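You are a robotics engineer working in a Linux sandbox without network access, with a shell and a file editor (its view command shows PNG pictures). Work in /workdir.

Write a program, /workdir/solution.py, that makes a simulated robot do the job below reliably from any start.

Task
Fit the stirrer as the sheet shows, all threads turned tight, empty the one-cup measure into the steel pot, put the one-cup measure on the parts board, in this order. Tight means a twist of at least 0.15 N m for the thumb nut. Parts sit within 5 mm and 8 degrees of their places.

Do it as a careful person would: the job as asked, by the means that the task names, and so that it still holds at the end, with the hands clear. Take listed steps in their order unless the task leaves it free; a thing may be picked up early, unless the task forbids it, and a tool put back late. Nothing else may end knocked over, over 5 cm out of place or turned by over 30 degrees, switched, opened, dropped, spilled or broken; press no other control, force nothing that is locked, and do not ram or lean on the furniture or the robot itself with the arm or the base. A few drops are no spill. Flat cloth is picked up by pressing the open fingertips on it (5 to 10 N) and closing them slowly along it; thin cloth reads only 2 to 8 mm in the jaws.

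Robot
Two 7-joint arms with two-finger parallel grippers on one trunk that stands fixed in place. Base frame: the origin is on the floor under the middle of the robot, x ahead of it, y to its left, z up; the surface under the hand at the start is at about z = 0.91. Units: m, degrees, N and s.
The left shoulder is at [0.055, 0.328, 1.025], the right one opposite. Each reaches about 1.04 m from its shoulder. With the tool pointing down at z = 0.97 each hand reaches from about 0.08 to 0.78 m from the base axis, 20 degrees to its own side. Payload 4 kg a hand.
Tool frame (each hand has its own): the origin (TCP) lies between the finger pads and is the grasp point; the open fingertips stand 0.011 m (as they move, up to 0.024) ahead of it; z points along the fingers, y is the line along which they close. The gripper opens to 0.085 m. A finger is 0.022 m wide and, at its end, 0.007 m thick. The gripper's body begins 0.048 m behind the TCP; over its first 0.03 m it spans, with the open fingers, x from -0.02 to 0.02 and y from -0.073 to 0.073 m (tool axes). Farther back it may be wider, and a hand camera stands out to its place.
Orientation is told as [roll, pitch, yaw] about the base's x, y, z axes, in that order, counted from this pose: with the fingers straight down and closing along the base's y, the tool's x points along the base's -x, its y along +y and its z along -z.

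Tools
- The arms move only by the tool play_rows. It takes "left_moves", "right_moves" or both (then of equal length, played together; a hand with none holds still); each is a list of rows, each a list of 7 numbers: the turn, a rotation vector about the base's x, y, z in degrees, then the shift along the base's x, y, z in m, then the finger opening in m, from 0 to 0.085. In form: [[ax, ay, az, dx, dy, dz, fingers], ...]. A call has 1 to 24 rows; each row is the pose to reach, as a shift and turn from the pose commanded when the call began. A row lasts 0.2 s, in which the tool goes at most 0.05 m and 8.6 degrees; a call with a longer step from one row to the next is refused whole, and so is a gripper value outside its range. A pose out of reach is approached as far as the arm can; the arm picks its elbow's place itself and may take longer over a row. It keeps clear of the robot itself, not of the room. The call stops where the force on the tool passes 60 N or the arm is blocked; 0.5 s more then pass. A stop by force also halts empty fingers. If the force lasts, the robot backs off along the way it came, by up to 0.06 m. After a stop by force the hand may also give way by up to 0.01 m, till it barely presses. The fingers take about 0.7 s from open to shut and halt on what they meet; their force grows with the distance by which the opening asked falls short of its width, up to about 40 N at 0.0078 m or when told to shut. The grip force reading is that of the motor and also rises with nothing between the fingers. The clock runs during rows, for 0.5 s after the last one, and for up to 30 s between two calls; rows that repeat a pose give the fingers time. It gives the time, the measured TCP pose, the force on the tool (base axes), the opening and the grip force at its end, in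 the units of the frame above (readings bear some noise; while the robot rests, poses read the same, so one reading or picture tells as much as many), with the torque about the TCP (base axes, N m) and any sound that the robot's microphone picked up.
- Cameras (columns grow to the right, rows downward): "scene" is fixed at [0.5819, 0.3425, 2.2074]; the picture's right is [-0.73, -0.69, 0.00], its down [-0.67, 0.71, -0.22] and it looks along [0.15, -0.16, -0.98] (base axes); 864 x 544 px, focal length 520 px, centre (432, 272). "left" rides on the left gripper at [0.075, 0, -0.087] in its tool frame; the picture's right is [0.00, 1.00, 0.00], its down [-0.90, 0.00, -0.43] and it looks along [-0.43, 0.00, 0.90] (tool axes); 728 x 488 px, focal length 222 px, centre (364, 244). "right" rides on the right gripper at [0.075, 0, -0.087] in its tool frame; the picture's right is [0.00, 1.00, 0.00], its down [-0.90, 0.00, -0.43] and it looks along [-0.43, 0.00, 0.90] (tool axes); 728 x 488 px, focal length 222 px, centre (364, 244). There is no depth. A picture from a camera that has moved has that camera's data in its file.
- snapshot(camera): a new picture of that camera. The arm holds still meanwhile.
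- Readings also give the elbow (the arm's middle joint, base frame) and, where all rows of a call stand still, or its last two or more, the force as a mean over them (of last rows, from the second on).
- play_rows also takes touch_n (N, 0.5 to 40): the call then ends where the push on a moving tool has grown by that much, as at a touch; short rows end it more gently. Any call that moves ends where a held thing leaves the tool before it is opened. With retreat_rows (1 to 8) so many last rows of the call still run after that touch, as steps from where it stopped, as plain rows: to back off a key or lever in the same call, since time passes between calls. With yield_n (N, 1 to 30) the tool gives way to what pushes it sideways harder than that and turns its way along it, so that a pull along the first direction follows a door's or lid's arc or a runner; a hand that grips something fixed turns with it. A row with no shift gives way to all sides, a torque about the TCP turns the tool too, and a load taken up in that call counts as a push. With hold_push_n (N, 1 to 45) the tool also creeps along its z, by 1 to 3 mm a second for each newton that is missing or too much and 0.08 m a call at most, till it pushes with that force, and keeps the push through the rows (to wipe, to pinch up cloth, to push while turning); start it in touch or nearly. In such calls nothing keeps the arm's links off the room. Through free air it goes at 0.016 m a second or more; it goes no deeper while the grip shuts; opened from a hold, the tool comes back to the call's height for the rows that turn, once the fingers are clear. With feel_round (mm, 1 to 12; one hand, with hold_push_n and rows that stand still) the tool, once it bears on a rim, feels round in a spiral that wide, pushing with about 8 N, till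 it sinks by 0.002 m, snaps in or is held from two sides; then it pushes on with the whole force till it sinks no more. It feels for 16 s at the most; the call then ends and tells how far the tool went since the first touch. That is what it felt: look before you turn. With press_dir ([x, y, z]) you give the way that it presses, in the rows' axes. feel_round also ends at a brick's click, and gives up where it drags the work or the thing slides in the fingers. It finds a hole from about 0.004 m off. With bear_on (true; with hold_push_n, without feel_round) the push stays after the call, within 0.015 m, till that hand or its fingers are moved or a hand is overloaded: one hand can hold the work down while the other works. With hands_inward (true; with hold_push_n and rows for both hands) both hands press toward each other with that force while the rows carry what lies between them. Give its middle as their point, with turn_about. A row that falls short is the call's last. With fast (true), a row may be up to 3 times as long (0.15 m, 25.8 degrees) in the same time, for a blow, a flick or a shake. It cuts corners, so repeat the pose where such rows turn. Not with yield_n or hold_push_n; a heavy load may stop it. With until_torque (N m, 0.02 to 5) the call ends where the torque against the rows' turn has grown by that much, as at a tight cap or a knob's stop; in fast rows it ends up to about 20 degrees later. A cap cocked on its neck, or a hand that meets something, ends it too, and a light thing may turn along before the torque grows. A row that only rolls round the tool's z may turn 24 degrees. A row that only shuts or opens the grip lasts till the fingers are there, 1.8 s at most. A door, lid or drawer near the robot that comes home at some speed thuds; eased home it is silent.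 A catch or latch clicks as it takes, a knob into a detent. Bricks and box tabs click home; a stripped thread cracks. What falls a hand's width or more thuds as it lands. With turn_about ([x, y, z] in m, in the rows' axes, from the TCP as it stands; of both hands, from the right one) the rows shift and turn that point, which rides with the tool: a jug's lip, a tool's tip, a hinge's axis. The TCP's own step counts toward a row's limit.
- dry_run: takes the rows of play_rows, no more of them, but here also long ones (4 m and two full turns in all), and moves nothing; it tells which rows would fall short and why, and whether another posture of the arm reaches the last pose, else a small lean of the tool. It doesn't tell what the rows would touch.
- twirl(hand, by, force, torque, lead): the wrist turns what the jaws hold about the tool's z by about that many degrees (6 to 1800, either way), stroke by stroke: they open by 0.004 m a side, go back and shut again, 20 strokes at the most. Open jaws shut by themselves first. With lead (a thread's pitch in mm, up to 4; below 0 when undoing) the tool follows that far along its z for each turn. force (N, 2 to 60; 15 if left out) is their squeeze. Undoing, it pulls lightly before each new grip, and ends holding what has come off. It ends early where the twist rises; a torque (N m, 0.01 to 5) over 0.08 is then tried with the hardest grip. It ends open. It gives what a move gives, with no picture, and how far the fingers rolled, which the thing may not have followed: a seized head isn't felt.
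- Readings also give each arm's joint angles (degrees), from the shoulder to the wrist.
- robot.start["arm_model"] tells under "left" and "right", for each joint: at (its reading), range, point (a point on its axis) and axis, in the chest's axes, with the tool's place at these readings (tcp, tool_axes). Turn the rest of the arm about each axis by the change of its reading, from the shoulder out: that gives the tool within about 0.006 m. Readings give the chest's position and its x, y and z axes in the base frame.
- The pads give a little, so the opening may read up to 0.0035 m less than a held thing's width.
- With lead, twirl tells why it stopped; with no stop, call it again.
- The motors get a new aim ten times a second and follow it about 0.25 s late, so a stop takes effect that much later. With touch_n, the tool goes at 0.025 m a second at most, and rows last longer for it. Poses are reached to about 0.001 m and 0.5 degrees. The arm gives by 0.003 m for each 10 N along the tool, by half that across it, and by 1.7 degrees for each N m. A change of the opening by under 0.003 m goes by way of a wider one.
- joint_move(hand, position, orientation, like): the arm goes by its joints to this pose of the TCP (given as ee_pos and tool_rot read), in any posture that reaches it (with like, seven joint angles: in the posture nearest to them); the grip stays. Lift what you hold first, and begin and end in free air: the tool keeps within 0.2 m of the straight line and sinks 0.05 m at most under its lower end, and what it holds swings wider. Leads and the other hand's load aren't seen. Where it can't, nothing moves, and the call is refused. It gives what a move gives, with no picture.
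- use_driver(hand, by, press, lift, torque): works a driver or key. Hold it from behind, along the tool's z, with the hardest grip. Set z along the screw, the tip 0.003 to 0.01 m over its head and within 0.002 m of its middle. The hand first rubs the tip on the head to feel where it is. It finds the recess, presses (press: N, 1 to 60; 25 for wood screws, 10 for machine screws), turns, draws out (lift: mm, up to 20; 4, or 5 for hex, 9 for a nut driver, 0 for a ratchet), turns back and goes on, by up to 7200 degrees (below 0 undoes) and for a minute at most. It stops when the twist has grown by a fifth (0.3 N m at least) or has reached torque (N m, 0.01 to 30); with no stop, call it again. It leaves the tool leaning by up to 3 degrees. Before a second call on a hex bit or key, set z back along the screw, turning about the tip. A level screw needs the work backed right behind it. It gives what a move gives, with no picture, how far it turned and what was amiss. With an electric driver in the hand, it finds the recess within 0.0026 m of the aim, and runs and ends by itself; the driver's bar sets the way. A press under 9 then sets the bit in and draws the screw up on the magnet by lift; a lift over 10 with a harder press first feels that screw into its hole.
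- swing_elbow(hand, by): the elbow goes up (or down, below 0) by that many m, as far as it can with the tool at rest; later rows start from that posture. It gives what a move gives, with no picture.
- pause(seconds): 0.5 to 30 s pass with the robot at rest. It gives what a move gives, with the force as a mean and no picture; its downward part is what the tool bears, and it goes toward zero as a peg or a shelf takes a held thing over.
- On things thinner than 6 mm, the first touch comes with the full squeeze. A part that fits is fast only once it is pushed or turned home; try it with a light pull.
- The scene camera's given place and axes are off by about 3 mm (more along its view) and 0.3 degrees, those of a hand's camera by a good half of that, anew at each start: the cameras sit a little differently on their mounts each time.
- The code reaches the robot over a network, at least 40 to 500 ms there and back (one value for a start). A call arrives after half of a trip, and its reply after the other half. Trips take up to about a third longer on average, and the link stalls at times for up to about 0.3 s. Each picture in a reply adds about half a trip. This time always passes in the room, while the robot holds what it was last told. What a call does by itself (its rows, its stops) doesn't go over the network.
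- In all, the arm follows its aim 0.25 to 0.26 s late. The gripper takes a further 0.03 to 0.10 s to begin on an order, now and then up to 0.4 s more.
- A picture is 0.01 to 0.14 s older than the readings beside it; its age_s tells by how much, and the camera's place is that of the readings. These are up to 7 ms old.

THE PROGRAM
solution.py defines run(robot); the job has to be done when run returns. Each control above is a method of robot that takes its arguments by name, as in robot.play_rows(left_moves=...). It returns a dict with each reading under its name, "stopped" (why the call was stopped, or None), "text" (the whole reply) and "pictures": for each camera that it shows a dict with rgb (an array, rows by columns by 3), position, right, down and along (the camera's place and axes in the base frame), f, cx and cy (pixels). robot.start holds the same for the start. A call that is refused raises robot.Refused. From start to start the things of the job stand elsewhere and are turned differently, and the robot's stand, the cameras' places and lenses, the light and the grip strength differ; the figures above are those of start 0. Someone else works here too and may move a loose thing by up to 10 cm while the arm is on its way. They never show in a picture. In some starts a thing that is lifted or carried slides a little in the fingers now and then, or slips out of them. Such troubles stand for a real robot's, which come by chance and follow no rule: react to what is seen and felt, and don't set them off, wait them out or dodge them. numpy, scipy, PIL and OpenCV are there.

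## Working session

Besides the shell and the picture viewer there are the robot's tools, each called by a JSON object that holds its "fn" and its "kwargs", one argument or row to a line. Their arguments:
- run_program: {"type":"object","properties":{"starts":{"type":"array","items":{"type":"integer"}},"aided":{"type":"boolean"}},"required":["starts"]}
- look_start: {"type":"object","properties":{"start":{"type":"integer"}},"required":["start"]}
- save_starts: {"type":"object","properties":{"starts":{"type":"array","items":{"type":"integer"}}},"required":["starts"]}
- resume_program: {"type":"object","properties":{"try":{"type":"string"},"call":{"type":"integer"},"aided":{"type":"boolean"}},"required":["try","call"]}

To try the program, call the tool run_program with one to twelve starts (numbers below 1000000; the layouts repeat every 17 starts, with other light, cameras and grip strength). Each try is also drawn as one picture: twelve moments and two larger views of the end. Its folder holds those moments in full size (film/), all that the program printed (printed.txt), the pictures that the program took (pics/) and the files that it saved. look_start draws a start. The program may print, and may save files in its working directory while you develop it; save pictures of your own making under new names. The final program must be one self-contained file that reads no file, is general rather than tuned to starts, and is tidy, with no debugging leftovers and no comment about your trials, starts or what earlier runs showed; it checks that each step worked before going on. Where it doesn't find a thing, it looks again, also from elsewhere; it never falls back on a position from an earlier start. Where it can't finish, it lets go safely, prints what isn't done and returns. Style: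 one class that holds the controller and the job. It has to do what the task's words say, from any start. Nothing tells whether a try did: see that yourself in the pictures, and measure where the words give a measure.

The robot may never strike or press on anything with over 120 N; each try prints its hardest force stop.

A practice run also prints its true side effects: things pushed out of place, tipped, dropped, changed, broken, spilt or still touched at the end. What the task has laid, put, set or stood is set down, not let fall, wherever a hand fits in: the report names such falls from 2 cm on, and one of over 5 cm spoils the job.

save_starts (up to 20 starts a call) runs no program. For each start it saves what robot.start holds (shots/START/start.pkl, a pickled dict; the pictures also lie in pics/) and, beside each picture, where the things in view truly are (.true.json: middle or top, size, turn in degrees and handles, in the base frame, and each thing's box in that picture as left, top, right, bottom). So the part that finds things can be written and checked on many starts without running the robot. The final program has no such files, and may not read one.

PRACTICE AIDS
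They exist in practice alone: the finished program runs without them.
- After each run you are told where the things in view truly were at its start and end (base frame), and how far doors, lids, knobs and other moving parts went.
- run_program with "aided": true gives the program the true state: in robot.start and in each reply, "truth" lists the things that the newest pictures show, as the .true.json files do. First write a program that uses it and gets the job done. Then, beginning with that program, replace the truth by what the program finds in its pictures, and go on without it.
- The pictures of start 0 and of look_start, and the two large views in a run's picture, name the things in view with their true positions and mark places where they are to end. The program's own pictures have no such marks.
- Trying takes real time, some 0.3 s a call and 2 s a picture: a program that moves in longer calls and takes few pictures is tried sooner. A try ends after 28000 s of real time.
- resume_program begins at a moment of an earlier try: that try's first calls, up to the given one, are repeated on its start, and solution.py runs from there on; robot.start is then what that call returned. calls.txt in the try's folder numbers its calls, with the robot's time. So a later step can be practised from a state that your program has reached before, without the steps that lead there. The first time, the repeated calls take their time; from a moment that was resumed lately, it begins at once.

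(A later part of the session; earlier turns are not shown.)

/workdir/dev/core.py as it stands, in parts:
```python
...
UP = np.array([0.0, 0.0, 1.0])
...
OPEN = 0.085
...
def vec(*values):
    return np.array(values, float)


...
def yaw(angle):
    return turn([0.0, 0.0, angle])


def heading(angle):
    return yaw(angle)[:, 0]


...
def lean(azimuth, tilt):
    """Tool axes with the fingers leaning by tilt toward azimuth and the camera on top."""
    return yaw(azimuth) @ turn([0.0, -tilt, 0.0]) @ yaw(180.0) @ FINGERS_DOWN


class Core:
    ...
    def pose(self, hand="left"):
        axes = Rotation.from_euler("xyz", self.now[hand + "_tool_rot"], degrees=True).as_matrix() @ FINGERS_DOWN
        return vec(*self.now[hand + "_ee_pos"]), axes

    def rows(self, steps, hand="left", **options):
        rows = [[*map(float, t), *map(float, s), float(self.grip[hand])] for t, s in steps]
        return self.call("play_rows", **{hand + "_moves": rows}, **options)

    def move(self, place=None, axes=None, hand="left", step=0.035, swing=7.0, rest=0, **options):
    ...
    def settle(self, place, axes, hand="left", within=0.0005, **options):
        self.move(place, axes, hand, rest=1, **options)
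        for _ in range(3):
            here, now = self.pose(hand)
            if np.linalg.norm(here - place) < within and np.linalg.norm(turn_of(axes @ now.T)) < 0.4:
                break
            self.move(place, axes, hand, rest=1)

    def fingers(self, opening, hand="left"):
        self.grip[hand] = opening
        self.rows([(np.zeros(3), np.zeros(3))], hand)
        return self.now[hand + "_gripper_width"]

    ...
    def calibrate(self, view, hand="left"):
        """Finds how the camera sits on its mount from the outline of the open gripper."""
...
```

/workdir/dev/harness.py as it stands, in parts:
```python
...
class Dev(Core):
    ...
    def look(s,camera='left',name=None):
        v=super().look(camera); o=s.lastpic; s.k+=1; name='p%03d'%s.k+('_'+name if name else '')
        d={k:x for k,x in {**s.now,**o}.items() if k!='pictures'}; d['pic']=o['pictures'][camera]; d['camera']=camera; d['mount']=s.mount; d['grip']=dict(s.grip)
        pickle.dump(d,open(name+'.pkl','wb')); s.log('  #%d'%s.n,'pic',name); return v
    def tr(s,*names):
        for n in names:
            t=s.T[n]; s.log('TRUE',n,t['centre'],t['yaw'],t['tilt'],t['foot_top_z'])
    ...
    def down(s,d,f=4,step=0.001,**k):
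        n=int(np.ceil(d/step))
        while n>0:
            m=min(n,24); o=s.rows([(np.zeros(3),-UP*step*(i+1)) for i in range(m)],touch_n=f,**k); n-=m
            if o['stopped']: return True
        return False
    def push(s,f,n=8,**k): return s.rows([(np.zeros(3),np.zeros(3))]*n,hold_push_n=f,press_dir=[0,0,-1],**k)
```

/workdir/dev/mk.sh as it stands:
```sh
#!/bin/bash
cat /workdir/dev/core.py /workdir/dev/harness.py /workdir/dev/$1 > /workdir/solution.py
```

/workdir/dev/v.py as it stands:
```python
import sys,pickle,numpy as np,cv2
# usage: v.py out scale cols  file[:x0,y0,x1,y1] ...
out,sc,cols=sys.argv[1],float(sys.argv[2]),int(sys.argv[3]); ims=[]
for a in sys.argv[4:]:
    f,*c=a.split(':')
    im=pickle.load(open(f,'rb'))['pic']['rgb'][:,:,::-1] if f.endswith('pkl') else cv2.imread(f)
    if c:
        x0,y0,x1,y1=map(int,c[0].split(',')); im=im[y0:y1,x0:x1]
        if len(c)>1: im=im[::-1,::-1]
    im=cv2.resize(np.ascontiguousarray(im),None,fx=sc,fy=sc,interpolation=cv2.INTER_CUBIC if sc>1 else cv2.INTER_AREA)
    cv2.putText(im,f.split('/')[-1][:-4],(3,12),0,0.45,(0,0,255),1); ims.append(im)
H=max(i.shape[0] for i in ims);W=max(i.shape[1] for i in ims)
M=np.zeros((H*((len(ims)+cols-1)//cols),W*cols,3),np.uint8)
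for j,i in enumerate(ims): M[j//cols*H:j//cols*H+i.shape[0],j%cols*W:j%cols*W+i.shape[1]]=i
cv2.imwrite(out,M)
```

```bash
cd /workdir/dev; sed -i 's/\*extra)/*[e.replace("(left hand): ","").replace("the force on the tool changed by as much as was asked; the commanded pose now lies on the row\x27s line, as far along as the tool got","TOUCH") for e in extra])/' harness.py; cd ../runs/006_start0; cut -c1-330 log.txt;  python3 ../../dev/v.py /tmp/a.png 1 2 *br5.pkl *cal.pkl *cr1.pkl *cr2.pkl
```

```text
['stopped', 'text', 't', 'left_ee_pos', 'left_tool_rot', 'left_ft_force', 'left_wrist_torque', 'left_gripper_width', 'left_finger_force', 'left_joint angles', 'left_elbow', 'right_ee_pos', 'right_tool_rot', 'right_ft_force', 'right_wrist_torque', 'right_gripper_width', 'right_finger_force', 'right_joint angles', 'right_elbow', "
  #1 play l t 74.2 [0.7697, 0.1504, 1.0951] [0.4, 44.9, -153.6] F [-0.2, -0.6, -0.8] T [-0.03, 0.01, 0.0] w 0.0341 39.5 q [35, 40, 16, 57, 28, 57, -62]
  #2 play l t 75.5 [0.7707, 0.1502, 1.0948] [-0.6, 45.2, -154.3] F [0.1, 0.3, -1.1] T [0.01, -0.01, -0.03] w 0.0341 40.1 q [35, 40, 16, 56, 29, 58, -62]
  #3 play l t 76.9 [0.7702, 0.1498, 1.0951] [0.4, 44.9, -153.6] F [0.7, 0.7, -0.1] T [0.03, -0.01, 0.0] w 0.0341 40.0 q [35, 40, 16, 56, 28, 57, -62]
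  #4 play l t 82.2 [0.7689, 0.1494, 1.0795] [0.3, 44.9, -153.7] F [-0.5, 0.1, 1.2] T [0.0, 0.01, -0.02] w 0.0341 39.7 q [36, 40, 16, 59, 29, 55, -63] stopped in row 21 (left hand): the force on the tool changed by as much as was asked; the commanded pose now lies on the row's line, as far along as the tool got
  #5 play l t 84.7 [0.7692, 0.1494, 1.0793] [1.0, 45.6, -153.3] F [-2.3, 1.2, 10.9] T [0.08, -0.07, 0.01] w 0.0341 40.1 q [36, 40, 17, 60, 29, 54, -64]
  #6 pic p001_br5
TRUE stirrer bridge [0.769, 0.149, 1.061] 26.0 1 [1.05, 1.071]
TRUE stirring paddle [0.77, 0.15, 1.007] -63.0 0 [0.933, 1.081]
  #7 play l t 86.6 [0.7694, 0.1494, 1.0794] [0.8, 45.3, -153.4] F [1.5, -1.2, 5.7] T [0.0, -0.09, 0.01] w 0.0341 39.8 q [36, 40, 16, 60, 29, 54, -64]
TRUE stirrer bridge [0.769, 0.149, 1.061] 26.0 1 [1.051, 1.071]
  #8 pic p002_pull
TRUE stirrer bridge [0.769, 0.149, 1.061] 26.0 1 [1.051, 1.071]
  #9 play l t 89.4 [0.7694, 0.1499, 1.0795] [0.6, 45.2, -153.6] F [0.5, -0.9, 1.5] T [0.02, 0.02, -0.01] w 0.0341 39.8 q [36, 40, 16, 60, 29, 54, -63] stopped in row 5 (left hand): the force on the tool changed by as much as was asked; the commanded pose now lies on the row's line, as far along as the tool got
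  #10 play l t 91.0 [0.768, 0.1498, 1.0793] [-0.1, 45.0, -154.1] F [-0.2, 0.2, 0.6] T [-0.02, 0.01, -0.04] w 0.06 0.0 q [36, 40, 16, 59, 29, 55, -63]
  #11 play l t 92.3 [0.7705, 0.1482, 1.1174] [0.3, 44.7, -153.9] F [0.5, -0.2, 0.7] T [0.0, 0.0, 0.01] w 0.06 0.2 q [35, 40, 15, 52, 27, 61, -59]
  #12 play l t 93.9 [0.7706, 0.1485, 1.1172] [0.2, 44.8, -153.9] F [0.6, 0.0, 0.1] T [0.01, -0.02, -0.02] w 0.0851 0.1 q [35, 40, 15, 52, 27, 61, -59]
  #13 pic p003_cal
TRUE stirrer bridge [0.769, 0.149, 1.06] 26.0 8 [1.033, 1.086]
TRUE stirring paddle [0.77, 0.15, 1.007] -63.0 0 [0.933, 1.081]
  #14 play l t 96.0 [0.7538, 0.1416, 1.0925] [0.1, 45.2, -154.0] F [-0.1, -0.8, -0.1] T [-0.01, -0.01, 0.04] w 0.0851 0.1 q [38, 38, 17, 60, 30, 56, -64]
  #15 pic p004_shaft
  #16 play l t 98.4 [0.7695, 0.1502, 1.1615] [0.0, 44.9, -154.0] F [-0.4, 0.0, -1.0] T [-0.01, -0.07, -0.01] w 0.0851 0.1 q [34, 40, 15, 44, 26, 68, -54]
  #17 play l t 102.4 [0.4606, -0.1683, 1.1476] [-0.2, 34.8, 140.0] F [0.1, -1.0, -0.4] T [0.04, -0.02, 0.0] w 0.0851 0.0 q [48, 22, -11, 71, 17, 55, -23]
  #18 play l t 104.8 [0.4458, -0.1536, 0.9998] [-0.1, 35.2, 140.0] F [0.0, 0.4, 0.2] T [0.0, -0.04, 0.02] w 0.0851 0.1 q [52, 24, -5, 95, 25, 28, -35]
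  #19 pic p005_cr0
  #20 play l t 106.9 [0.4341, -0.1472, 0.9598] [0.5, 35.0, 140.3] F [0.7, -0.3, 0.6] T [0.06, -0.04, -0.01] w 0.0851 0.1 q [55, 26, -2, 101, 28, 21, -40]
  #21 pic p006_cr0
  #22 play l t 109.0 [0.4587, -0.1675, 0.9566] [-0.1, 35.0, 140.0] F [0.3, 0.1, -0.8] T [0.05, -0.01, 0.0] w 0.0502 0.2 q [53, 30, -3, 95, 27, 23, -38]
  #23 play l t 110.3 [0.4601, -0.1688, 0.9556] [-0.1, 35.0, 139.9] F [0.0, 0.4, -0.6] T [0.03, 0.01, 0.0] w 0.0502 0.0 q [53, 30, -3, 95, 27, 23, -38]
  #24 play l t 111.7 [0.4604, -0.1686, 0.9571] [-0.1, 35.1, 140.0] F [-0.3, -0.6, 0.5] T [0.0, 0.04, -0.02] w 0.0502 0.2 q [53, 30, -3, 95, 27, 23, -38]
  #25 play l t 113.1 [0.4604, -0.1672, 0.9561] [-0.1, 35.1, 140.0] F [0.6, 0.1, -0.2] T [0.03, 0.02, -0.01] w 0.0502 0.0 q [53, 30, -3, 95, 27, 23, -38]
  #26 pic p007_cr1
  #27 play l t 115.4 [0.4597, -0.168, 0.9557] [-0.1, 35.0, 139.4] F [-1.0, -0.4, -0.2] T [0.0, -0.01, -0.02] w 0.0 31.7 q [53, 30, -3, 95, 27, 23, -37]
  #28 pic p008_cr2
TRUE crank arm [0.502, -0.168, 0.94] -70.0 0 [0.918, 0.962]
  #29 play l t 118.7 [0.4602, -0.1691, 1.152] [-0.1, 35.1, 140.3] F [0.1, 0.6, 0.5] T [0.01, -0.01, -0.04] w 0.0 31.8 q [48, 22, -11, 70, 18, 55, -24]
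  #30 play l t 122.6 [0.7922, 0.1115, 1.149] [0.5, 34.7, 162.3] F [0.1, -0.1, 0.2] T [0.02, 0.01, 0.01] w 0.0 32.9 q [14, 42, -7, 36, 4, 67, 0]
  #31 play l t 124.0 [0.7899, 0.109, 1.1236] [-0.1, 34.9, 162.0] F [-0.9, 0.2, -0.1] T [-0.03, -0.02, -0.01] w 0.0 31.8 q [14, 41, -7, 44, 5, 61, -1]
  #32 play l t 125.4 [0.7909, 0.1097, 1.1258] [-0.1, 34.9, 162.0] F [0.0, -0.9, 0.7] T [-0.02, 0.01, 0.0] w 0.0 31.9 q [14, 41, -7, 43, 5, 62, -1]
  #33 play l t 126.8 [0.7908, 0.1107, 1.1265] [0.0, 35.3, 161.8] F [0.1, -0.3, 0.3] T [0.01, 0.0, 0.02] w 0.0 32.3 q [14, 40, -7, 44, 5, 61, 0]
  #34 play l t 128.2 [0.79, 0.1101, 1.1262] [0.0, 35.3, 161.8] F [0.3, -0.2, -0.4] T [-0.01, 0.02, -0.02] w 0.0 31.9 q [14, 40, -7, 44, 5, 61, 0]
  #35 pic p009_cr3
TRUE crank arm [0.502, -0.168, 0.94] -70.0 0 [0.918, 0.962]
TRUE stirring paddle [0.77, 0.15, 1.007] -63.0 0 [0.933, 1.081]
  #36 play l t 134.6 [0.7893, 0.1098, 1.103] [0.0, 35.3, 161.8] F [0.0, -0.3, 0.0] T [-0.03, -0.04, -0.01] w 0.0 32.2 q [13, 40, -7, 49, 5, 56, 0]
  #37 play l t 138.8 [0.7892, 0.1099, 1.0867] [0.0, 35.3, 161.8] F [0.3, 0.2, 0.1] T [-0.02, 0.02, -0.02] w 0.0 31.8 q [13, 40, -7, 52, 5, 53, -1]
  #38 pic p010_cr4
TRUE crank arm [0.502, -0.168, 0.94] -70.0 0 [0.918, 0.962]
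TRUE stirring paddle [0.77, 0.15, 1.007] -63.0 0 [0.933, 1.081]
  #39 play l t 142.1 [0.7894, 0.1095, 1.0605] [0.0, 35.3, 161.7] F [0.6, -1.3, 2.1] T [0.07, 0.02, -0.03] w 0.0 32.6 q [13, 40, -7, 56, 5, 49, -1]
  #40 pic p011_cr5
TRUE crank arm [0.502, -0.168, 0.94] -70.0 0 [0.918, 0.962]
TRUE stirring paddle [0.769, 0.151, 1.007] -63.0 0 [0.933, 1.081]
```

View /tmp/a.png

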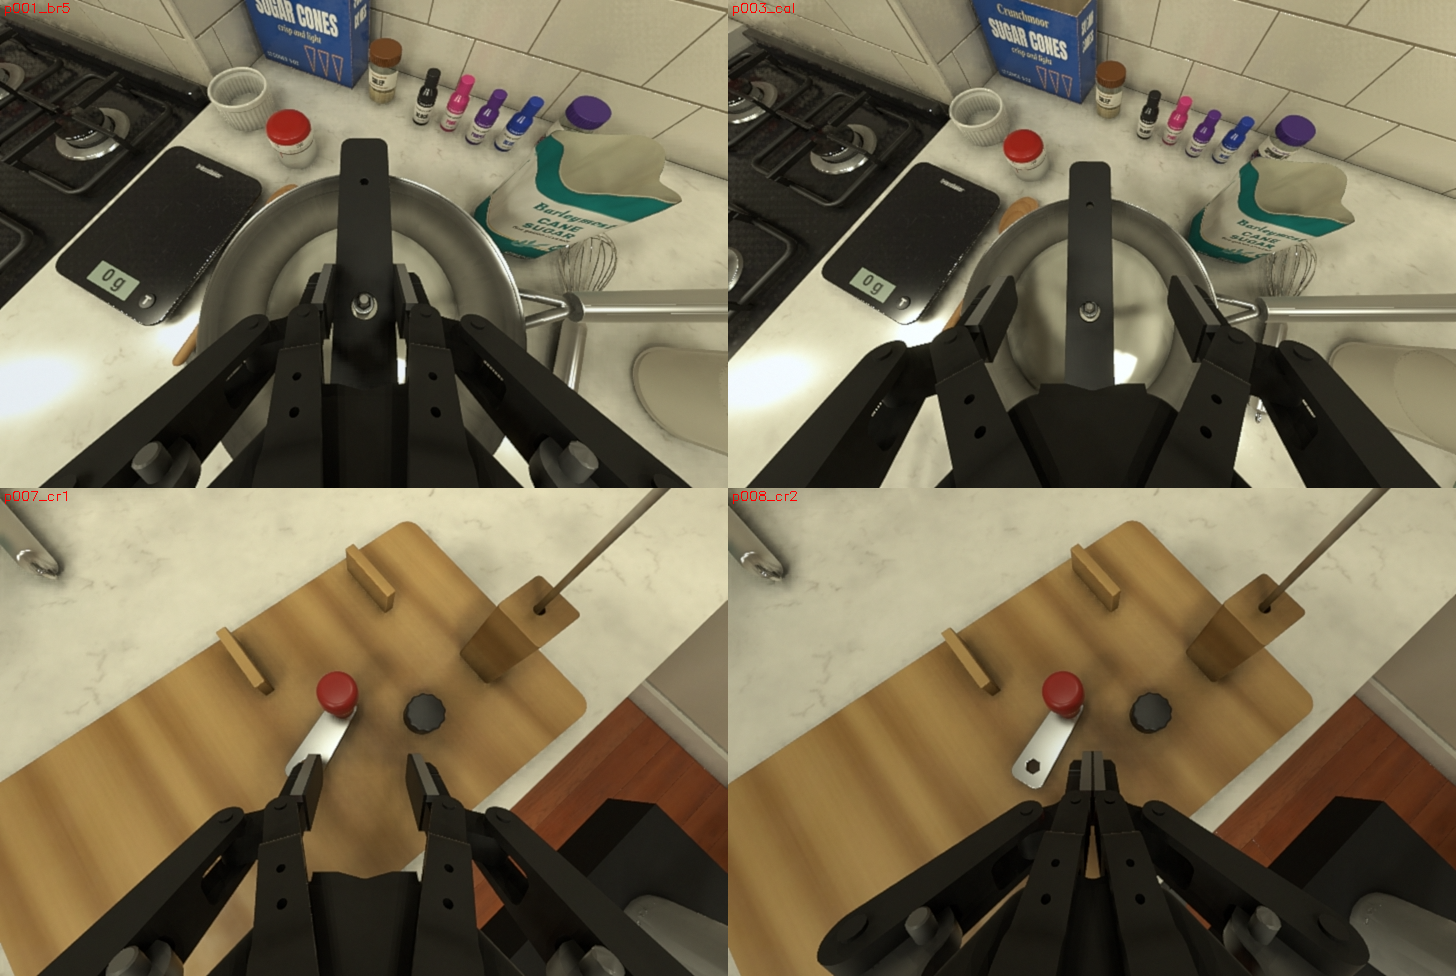

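```bash
cd /workdir/dev; sed -n '36,46p' ../runs/006_start0/calls.txt; cat > e6.py <<'EOF'
def run(robot):
    s=Dev(robot); SH=vec(.055,.328,1.025)
    pot=vec(.77,.15,0); R=lean(26,45)
    s.push(10,2,feel_round=3); s.look(name='br5'); s.tr('stirrer bridge','stirring paddle')
    s.push(10); s.look(name='br5'); s.tr('stirrer bridge','stirring paddle')
    s.fingers(0.06); s.move(pot+1.12*UP,R); s.fingers(OPEN); s.calibrate(s.look(name='cal'));  s.tr('stirrer bridge','stirring paddle')
    s.move(pot+1.09*UP-.02*heading(26),R); s.look(name='shaft')
    s.move(pot+1.16*UP,R)
    R=lean(-40,35); knob=s.c('crank arm',0) if 'crank arm' in s.T else vec(.458,-.146,0)
    s.move(knob+1.15*UP,R); s.move(knob+1.0*UP-.02*heading(-40),R); s.look(name='cr0')
    for i in range(2):
        c=s.c('crank arm',0); y=s.T['crank arm']['yaw']; knob=c+.022*heading(y); a=y+45; R=lean(a,35)
        s.move(knob+.98*UP-.03*heading(a),R); s.look(name='cr0')
    s.grip['left']=0.05; s.settle(knob+.958*UP,R); s.look(name='cr1'); s.fingers(0.0); s.look(name='cr2'); s.tr('crank arm')
    s.move(knob+1.15*UP,R); R=lean(-63+45,35); k=pot+.045*heading(-63); s.move(k+1.15*UP,R); s.settle(k+1.128*UP,R); s.look(name='cr3'); s.tr('crank arm','stirring paddle')
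    s.down(0.04,3); s.look(name='cr4'); s.tr('crank arm','stirring paddle')
EOF
./mk.sh e6.py
```

```text
36 70.0 s play_rows
37 71.4 s play_rows
38 72.8 s play_rows
39 74.2 s play_rows
40 75.5 s play_rows
41 76.9 s play_rows
42 82.2 s play_rows
43 84.7 s play_rows
44 85.2 s snapshot
45 86.6 s play_rows
46 87.1 s snapshot
```

{"fn": "resume_program", "kwargs": {
  "try": "006_start0",
  "call": 42,
  "aided": true
}}

```text
start 0: the program ran to its end; ended at 137 s after 32 calls; force stops 0; side effects: stir crank is still touched; picture: runs/007_start0/film.png
truly, at the start (base frame, m): stirring paddle middle [0.516, -0.01, 0.992], turned -48.0 degrees; stirrer bridge middle [0.576, -0.21, 0.934], turned -93.0 degrees; crank arm middle [0.458, -0.146, 0.94], turned -85.0 degrees; milk thermometer middle [0.474, -0.3, 0.98], turned -93.0 degrees; thumb nut middle [0.471, -0.228, 0.926], turned -93.0 degrees; one-cup measure middle [0.479, 0.244, 0.936], turned 26.0 degrees; steel pot middle [0.811, 0.066, 1.0], turned -64.0 degrees; parts board top [0.51, -0.135, 0.918], turned -93.0 degrees; parts board middle [0.51, -0.135, 0.939], turned -93.0 degrees; kitchen scale tare button middle [0.674, 0.38, 0.929], slid to -0.0 (shut 0.0, open 0.002); cooker oven dial middle [0.39, 0.63, 0.833], turned to 0.0 degrees (shut 0.0, open 260.0); glass measuring jug middle [0.757, -0.323, 0.968], turned -78.0 degrees; top left drawer unit drawer middle [0.622, 0.222, 0.779], slid to 0.0 (shut 0.0, open 0.475); kitchen scale middle [0.76, 0.435, 0.919], turned -90.0 degrees
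truly, at the end (base frame, m): stirring paddle middle [0.77, 0.152, 1.007], turned -63.0 degrees; stirrer bridge middle [0.769, 0.152, 1.046], turned 26.0 degrees; crank arm middle [0.78, 0.131, 1.084], turned -63.0 degrees; milk thermometer middle [0.474, -0.3, 0.98], turned -93.0 degrees; thumb nut middle [0.471, -0.228, 0.926], turned -93.0 degrees; one-cup measure middle [0.479, 0.244, 0.936], turned 26.0 degrees; steel pot middle [0.811, 0.066, 1.0], turned -64.0 degrees; parts board top [0.51, -0.135, 0.918], turned -93.0 degrees; black pot trivet middle [0.77, 0.15, 0.919], turned -90.0 degrees; open sugar bag middle [0.955, 0.02, 0.979], turned -82.0 degrees; short whisk middle [0.87, -0.072, 0.937], turned 2.0 degrees; short wooden spoon middle [0.76, 0.312, 0.918], turned 0.0 degrees; dial middle [0.945, 0.35, 0.958], turned to 0.0 degrees (shut 0.0, open 355.0); milk bottle cap middle [0.849, -0.198, 1.158], turned -90.0 degrees; glass milk bottle middle [0.849, -0.198, 1.036], turned -90.0 degrees; kitchen timer middle [0.945, 0.35, 0.927], turned -90.0 degrees
truly, parts that move: kitchen scale tare button slides from 0 (shut) to 2 (open) mm: -0 at the start, -0 to -0 on the way, -0 at the end; cooker oven dial turns from 0 (shut) to 260 (open) degrees: 0 at the start, 0 to 0 on the way, 0 at the end; top left drawer unit drawer slides from 0 (shut) to 475 (open) mm: 0 at the start, 0 to 0 on the way, 0 at the end; dial turns from 0 (shut) to 355 (open) degrees: 0 at the start, 0 to 0 on the way, 0 at the end
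```

```bash
cd /workdir/runs/007_start0; cut -c1-400 log.txt
```

```text
  #1 play l t 86.0 [0.7701, 0.1494, 1.0646] [-0.2, 45.3, -154.0] F [0.1, -0.5, 0.3] T [-0.02, -0.03, 0.02] w 0.0341 40.0 q [36, 41, 17, 61, 30, 53, -65] the left tool went since the first touch: [0.001, -0.0005, -0.0148] stopped in row 2 it sank and bears again, or is held from two sides; the commanded pose is now the measured one
  #2 pic p001_br5
TRUE stirrer bridge [0.769, 0.149, 1.046] 26.0 0 [1.036, 1.056]
TRUE stirring paddle [0.769, 0.149, 1.007] -63.0 0 [0.933, 1.081]
  #3 play l t 89.3 [0.7702, 0.1494, 1.0645] [0.1, 45.3, -153.8] F [-1.0, -0.4, 9.9] T [0.1, 0.23, 0.04] w 0.0341 39.8 q [36, 41, 17, 61, 30, 53, -65]
  #4 pic p002_br5
TRUE stirrer bridge [0.77, 0.149, 1.046] 26.0 0 [1.036, 1.056]
TRUE stirring paddle [0.769, 0.149, 1.007] -63.0 0 [0.933, 1.081]
  #5 play l t 92.0 [0.7701, 0.1494, 1.0645] [0.0, 45.4, -153.9] F [0.3, 0.2, -0.5] T [0.02, 0.02, -0.01] w 0.0601 0.0 q [36, 41, 17, 61, 30, 53, -65]
  #6 play l t 93.3 [0.7681, 0.149, 1.113] [0.1, 44.7, -153.9] F [0.4, -0.5, -0.1] T [0.0, -0.03, 0.02] w 0.0601 0.1 q [35, 40, 16, 54, 27, 60, -60]
  #7 play l t 94.9 [0.7682, 0.1493, 1.1139] [-0.3, 44.8, -154.2] F [0.1, 0.4, 0.3] T [0.02, 0.01, 0.0] w 0.0851 0.1 q [35, 40, 16, 54, 28, 60, -59]
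  #8 pic p003_cal
TRUE stirrer bridge [0.769, 0.149, 1.046] 26.0 0 [1.036, 1.056]
TRUE stirring paddle [0.769, 0.149, 1.007] -63.0 0 [0.933, 1.081]
  #9 play l t 97.0 [0.7538, 0.1397, 1.0884] [-0.1, 45.1, -154.1] F [0.1, -0.4, -0.2] T [0.04, -0.04, 0.07] w 0.0851 0.0 q [38, 39, 17, 60, 29, 56, -64]
  #10 pic p004_shaft
  #11 play l t 99.7 [0.7724, 0.1515, 1.1596] [-0.2, 45.0, -154.0] F [-0.4, 0.0, 0.5] T [-0.02, 0.01, -0.04] w 0.0851 0.0 q [34, 40, 15, 44, 26, 68, -54]
  #12 play l t 103.7 [0.4552, -0.1452, 1.1502] [0.2, 34.8, 140.4] F [0.2, -0.7, 0.1] T [0.02, 0.02, -0.01] w 0.0851 0.1 q [47, 19, -11, 75, 16, 53, -22]
  #13 play l t 106.1 [0.4411, -0.1345, 0.9993] [0.4, 34.9, 140.0] F [0.0, -0.7, 0.1] T [-0.03, 0.0, -0.02] w 0.0851 0.1 q [50, 22, -6, 99, 24, 27, -33]
  #14 pic p005_cr0
  #15 play l t 108.8 [0.4861, -0.1755, 0.9797] [-0.6, 35.1, 154.4] F [0.5, 0.0, 0.0] T [-0.02, 0.01, -0.03] w 0.0851 0.0 q [62, 33, 6, 85, 27, 35, -51]
  #16 pic p006_cr0
  #17 play l t 110.6 [0.4818, -0.1757, 0.9809] [0.1, 35.0, 155.2] F [-0.6, 0.3, -0.6] T [0.0, -0.03, -0.01] w 0.0851 0.3 q [62, 32, 6, 85, 27, 36, -52]
  #18 pic p007_cr0
  #19 play l t 112.9 [0.5076, -0.1871, 0.9575] [0.3, 35.4, 155.4] F [-0.5, -0.2, -0.2] T [0.02, 0.0, -0.02] w 0.0498 0.2 q [60, 36, 6, 83, 27, 33, -51]
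  #20 play l t 114.3 [0.5094, -0.1882, 0.9576] [0.0, 34.9, 154.7] F [0.5, 0.7, 0.1] T [0.0, 0.01, 0.02] w 0.0498 0.1 q [60, 37, 5, 82, 26, 34, -50]
  #21 play l t 115.7 [0.5103, -0.1898, 0.9581] [0.0, 34.9, 155.2] F [-1.1, 0.9, -0.3] T [0.02, 0.05, -0.02] w 0.0498 0.1 q [60, 37, 5, 81, 26, 34, -50]
  #22 play l t 117.0 [0.5095, -0.1891, 0.9584] [0.0, 35.0, 155.2] F [-0.5, -0.8, -0.2] T [0.0, -0.03, -0.04] w 0.0498 0.0 q [60, 37, 5, 81, 26, 34, -50]
  #23 pic p008_cr1
  #24 play l t 119.3 [0.509, -0.1894, 0.9578] [0.0, 34.9, 154.7] F [0.5, -0.5, 0.7] T [0.01, 0.03, 0.04] w 0.0232 40.2 q [60, 37, 5, 82, 26, 34, -50]
  #25 pic p009_cr2
TRUE crank arm [0.502, -0.169, 0.94] -71.0 0 [0.918, 0.962]
  #26 play l t 122.6 [0.5086, -0.1878, 1.1496] [0.0, 34.9, 155.3] F [-0.6, 0.2, -0.4] T [0.0, 0.03, 0.03] w 0.0232 40.0 q [57, 31, 0, 56, 20, 64, -36]
  #27 play l t 126.4 [0.7929, 0.1079, 1.1519] [0.0, 35.1, 161.9] F [0.2, 0.5, 0.1] T [0.0, 0.03, 0.0] w 0.0232 39.6 q [15, 42, -5, 36, 3, 67, 0]
  #28 play l t 127.9 [0.7906, 0.1103, 1.1281] [-0.1, 35.1, 161.9] F [-0.4, 0.0, -1.1] T [-0.01, -0.02, 0.01] w 0.0232 39.8 q [14, 41, -5, 43, 3, 62, 0]
  #29 pic p010_cr3
TRUE crank arm [0.782, 0.13, 1.111] -63.0 0 [1.088, 1.133]
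TRUE stirring paddle [0.769, 0.149, 1.007] -63.0 0 [0.933, 1.081]
  #30 play l t 134.4 [0.7895, 0.1113, 1.1028] [-0.1, 35.1, 161.9] F [0.6, 0.5, -0.2] T [-0.01, -0.04, -0.02] w 0.0232 40.0 q [14, 40, -5, 48, 3, 56, 0]
  #31 play l t 136.3 [0.7899, 0.1111, 1.102] [-0.1, 35.0, 161.9] F [-0.1, -0.8, 0.7] T [-0.02, 0.02, 0.04] w 0.0232 39.4 q [14, 40, -5, 48, 3, 56, 0] stopped in row 5 TOUCH
  #32 pic p011_cr4
TRUE crank arm [0.78, 0.131, 1.084] -63.0 1 [1.062, 1.107]
TRUE stirring paddle [0.77, 0.152, 1.007] -63.0 0 [0.933, 1.081]
```

```bash
cd /workdir/runs/007_start0; python3 ../../dev/v.py /tmp/a.png 3 3 *shaft.pkl:260,170,470,380 p007_cr0.pkl:260,170,470,380 *cr1.pkl:240,200,450,410 *cr2.pkl:240,200,450,410 *cr3.pkl:240,200,450,410 *cr4.pkl:240,200,450,410
```

```text
Traceback (most recent call last):
  File "/workdir/runs/007_start0/../../dev/v.py", line 6, in <module>
    im=pickle.load(open(f,'rb'))['pic']['rgb'][:,:,::-1] if f.endswith('pkl') else cv2.imread(f)
                   ~~~~^^^^^^^^
FileNotFoundError: [Errno 2] No such file or directory: '*shaft.pkl'
```

View /tmp/a.png

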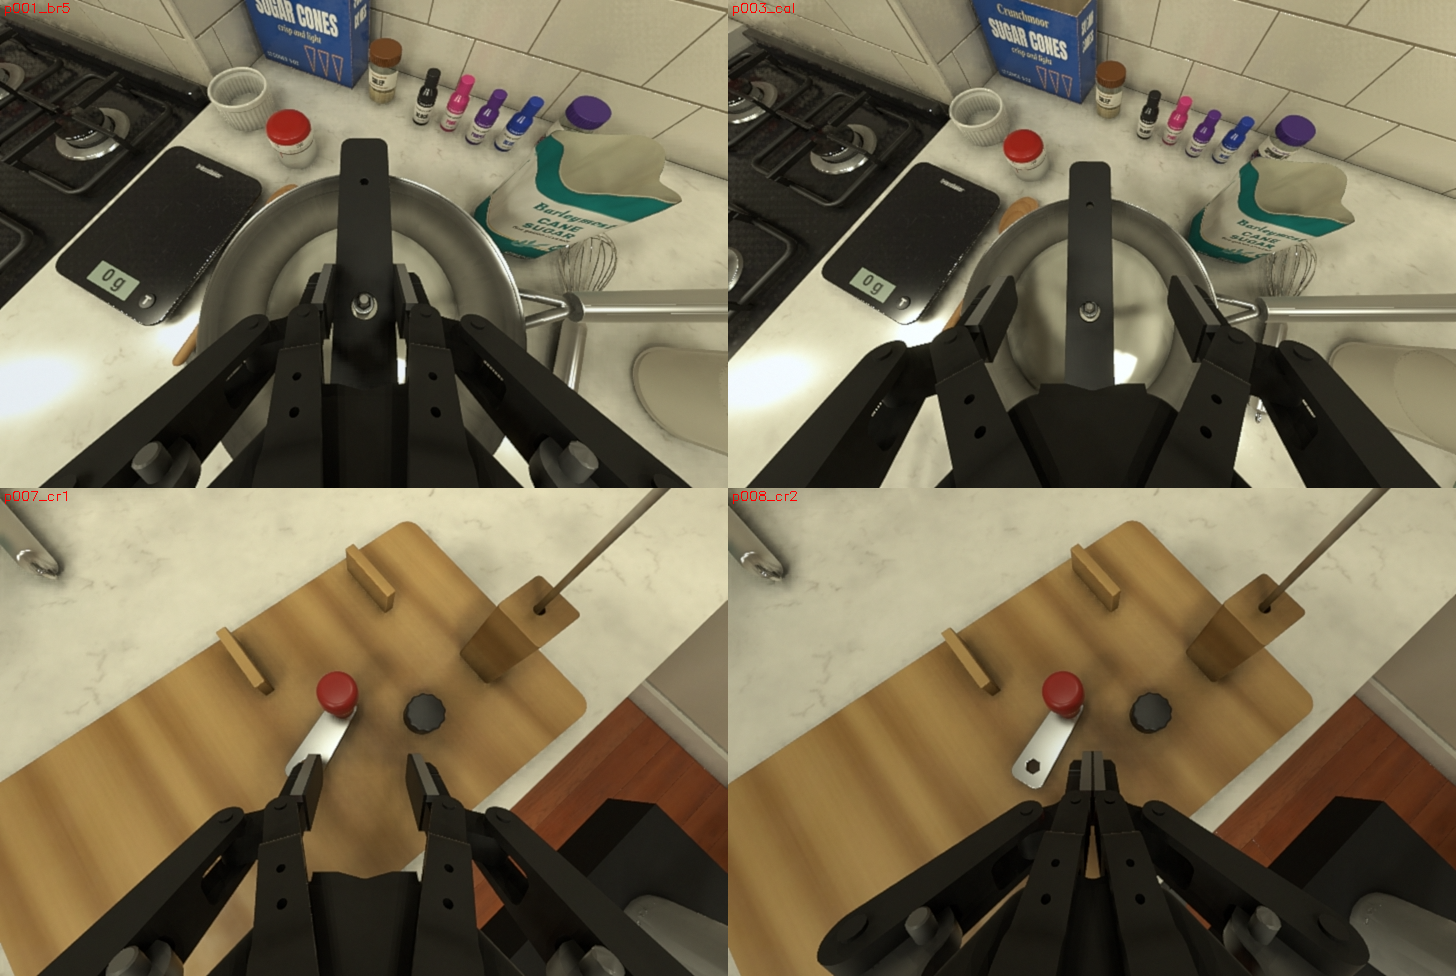

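```bash
cd /workdir/runs/007_start0; sed -i "s/    f,\*c=a.split(':')/    f,*c=a.split(':'); f=sorted(glob.glob(f))[-1]/; s/^import sys,/import glob,sys,/" ../../dev/v.py; python3 ../../dev/v.py /tmp/a.png 2.5 3 *shaft.pkl:260,170,470,380 p007_cr0.pkl:260,170,470,380 *cr1.pkl:240,200,450,410 *cr2.pkl:240,200,450,410 *cr3.pkl:240,200,450,410 *cr4.pkl:240,200,450,410
```

```text
(no output)
```

View /tmp/a.png

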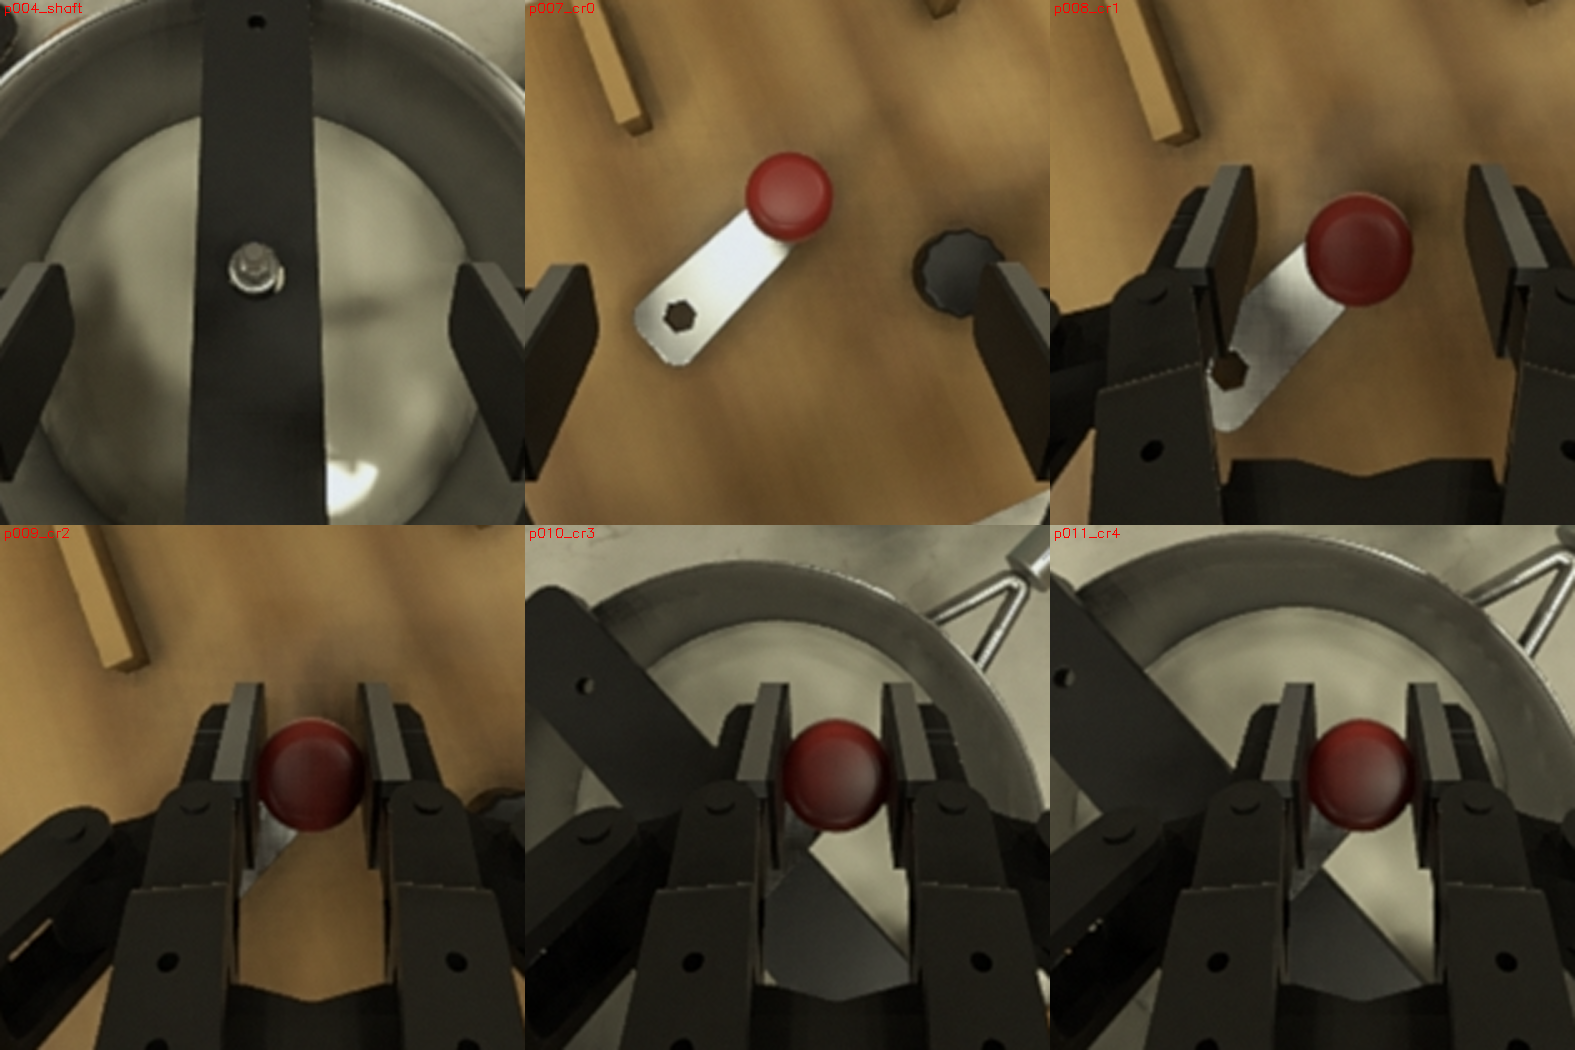

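```bash
cd /workdir/dev; tail -2 ../runs/007_start0/calls.txt; cat >> harness.py <<'EOF'
    def arc(s,centre,by,rate=8.0,dz=0.0,**k):
        p=s.pose()[0]; n=int(np.ceil(abs(by)/rate))
        return s.rows([(UP*by*i/n, centre+yaw(by*i/n)@(p-centre)-p+UP*dz*i/n) for i in range(1,n+1)],**k)
EOF
cat > e7.py <<'EOF'
def run(robot):
    s=Dev(robot); SH=vec(.055,.328,1.025)
    pot=vec(.7697,.1515,0)
    s.push(6); s.look(name='cr5'); s.tr('crank arm','stirring paddle')
    s.fingers(0.05); s.move(s.pose()[0]+.03*UP); s.grip['left']=OPEN
    R=lean(0,35); s.move(pot+1.125*UP-.02*heading(0),R); s.look(name='stud'); s.tr('crank arm','stirring paddle')
    s.move(pot+1.16*UP,R)
    R=lean(-50,35); c=vec(.471,-.228,0)
    s.move(c+1.15*UP,R); s.move(c+.98*UP-.02*heading(-50),R); s.look(name='n0'); c=s.c('thumb nut',0)
    s.grip['left']=0.045; s.settle(c+.946*UP-.004*heading(-50),R); s.look(name='n1'); s.fingers(0.0); s.look(name='n2'); s.tr('thumb nut')
    s.move(s.pose()[0]+.2*UP,R); R=lean(10,35); k=pot-.004*heading(10); s.move(k+1.15*UP,R); s.settle(k+1.116*UP,R); s.look(name='n3'); s.tr('thumb nut','crank arm','stirring paddle')
    s.down(0.02,3); s.look(name='n4'); s.tr('thumb nut','crank arm','stirring paddle')
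    s.push(5); s.look(name='n5'); s.tr('thumb nut','crank arm','stirring paddle')
    s.arc(pot,-60,hold_push_n=4,press_dir=[0,0,-1]); s.look(name='n6'); s.tr('thumb nut','crank arm','stirring paddle')
    for i in range(3):
        s.fingers(0.034); s.arc(pot,60); s.fingers(0.0); s.arc(pot,-60); s.look(name='n7'); s.tr('thumb nut','crank arm','stirring paddle')
EOF
./mk.sh e7.py
```

```text
73 136.3 s play_rows
74 136.8 s snapshot
```

{"fn": "resume_program", "kwargs": {
  "try": "007_start0",
  "call": 73,
  "aided": true
}}

```text
start 0: the program ran to its end; ended at 211 s after 43 calls; force stops 0; side effects: none; picture: runs/008_start0/film.png
truly, at the start (base frame, m): stirring paddle middle [0.516, -0.01, 0.992], turned -48.0 degrees; stirrer bridge middle [0.576, -0.21, 0.934], turned -93.0 degrees; crank arm middle [0.458, -0.146, 0.94], turned -85.0 degrees; milk thermometer middle [0.474, -0.3, 0.98], turned -93.0 degrees; thumb nut middle [0.471, -0.228, 0.926], turned -93.0 degrees; one-cup measure middle [0.479, 0.244, 0.936], turned 26.0 degrees; steel pot middle [0.811, 0.066, 1.0], turned -64.0 degrees; parts board top [0.51, -0.135, 0.918], turned -93.0 degrees; parts board middle [0.51, -0.135, 0.939], turned -93.0 degrees; kitchen scale tare button middle [0.674, 0.38, 0.929], slid to -0.0 (shut 0.0, open 0.002); cooker oven dial middle [0.39, 0.63, 0.833], turned to 0.0 degrees (shut 0.0, open 260.0); glass measuring jug middle [0.757, -0.323, 0.968], turned -78.0 degrees; top left drawer unit drawer middle [0.622, 0.222, 0.779], slid to 0.0 (shut 0.0, open 0.475); kitchen scale middle [0.76, 0.435, 0.919], turned -90.0 degrees
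truly, at the end (base frame, m): stirring paddle middle [0.77, 0.154, 1.007], turned -64.0 degrees; stirrer bridge middle [0.77, 0.153, 1.046], turned 26.0 degrees; crank arm middle [0.783, 0.129, 1.08], turned -65.0 degrees; milk thermometer middle [0.474, -0.3, 0.98], turned -93.0 degrees; one-cup measure middle [0.479, 0.244, 0.936], turned 26.0 degrees; steel pot middle [0.811, 0.066, 1.0], turned -64.0 degrees; parts board top [0.51, -0.135, 0.918], turned -93.0 degrees; black pot trivet middle [0.77, 0.15, 0.919], turned -90.0 degrees; short wooden spoon middle [0.76, 0.312, 0.918], turned 0.0 degrees; open sugar bag middle [0.955, 0.02, 0.979], turned -82.0 degrees; kitchen scale tare button middle [0.674, 0.38, 0.929], slid to -0.0 (shut 0.0, open 0.002); short whisk middle [0.87, -0.072, 0.937], turned 2.0 degrees; dial middle [0.945, 0.35, 0.958], turned to 0.0 degrees (shut 0.0, open 355.0); kitchen timer middle [0.945, 0.35, 0.927], turned -90.0 degrees; kitchen scale middle [0.76, 0.435, 0.919], turned -90.0 degrees; black dye cap middle [1.102, 0.201, 0.979], turned -80.0 degrees
truly, parts that move: kitchen scale tare button slides from 0 (shut) to 2 (open) mm: -0 at the start, -0 to -0 on the way, -0 at the end; cooker oven dial turns from 0 (shut) to 260 (open) degrees: 0 at the start, 0 to 0 on the way, 0 at the end; top left drawer unit drawer slides from 0 (shut) to 475 (open) mm: 0 at the start, 0 to 0 on the way, 0 at the end; dial turns from 0 (shut) to 355 (open) degrees: 0 at the start, 0 to 0 on the way, 0 at the end; left base cupboard door turns from 0 (shut) to 108 (open) degrees: 0 at the start, 0 to 0 on the way, 0 at the end
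```

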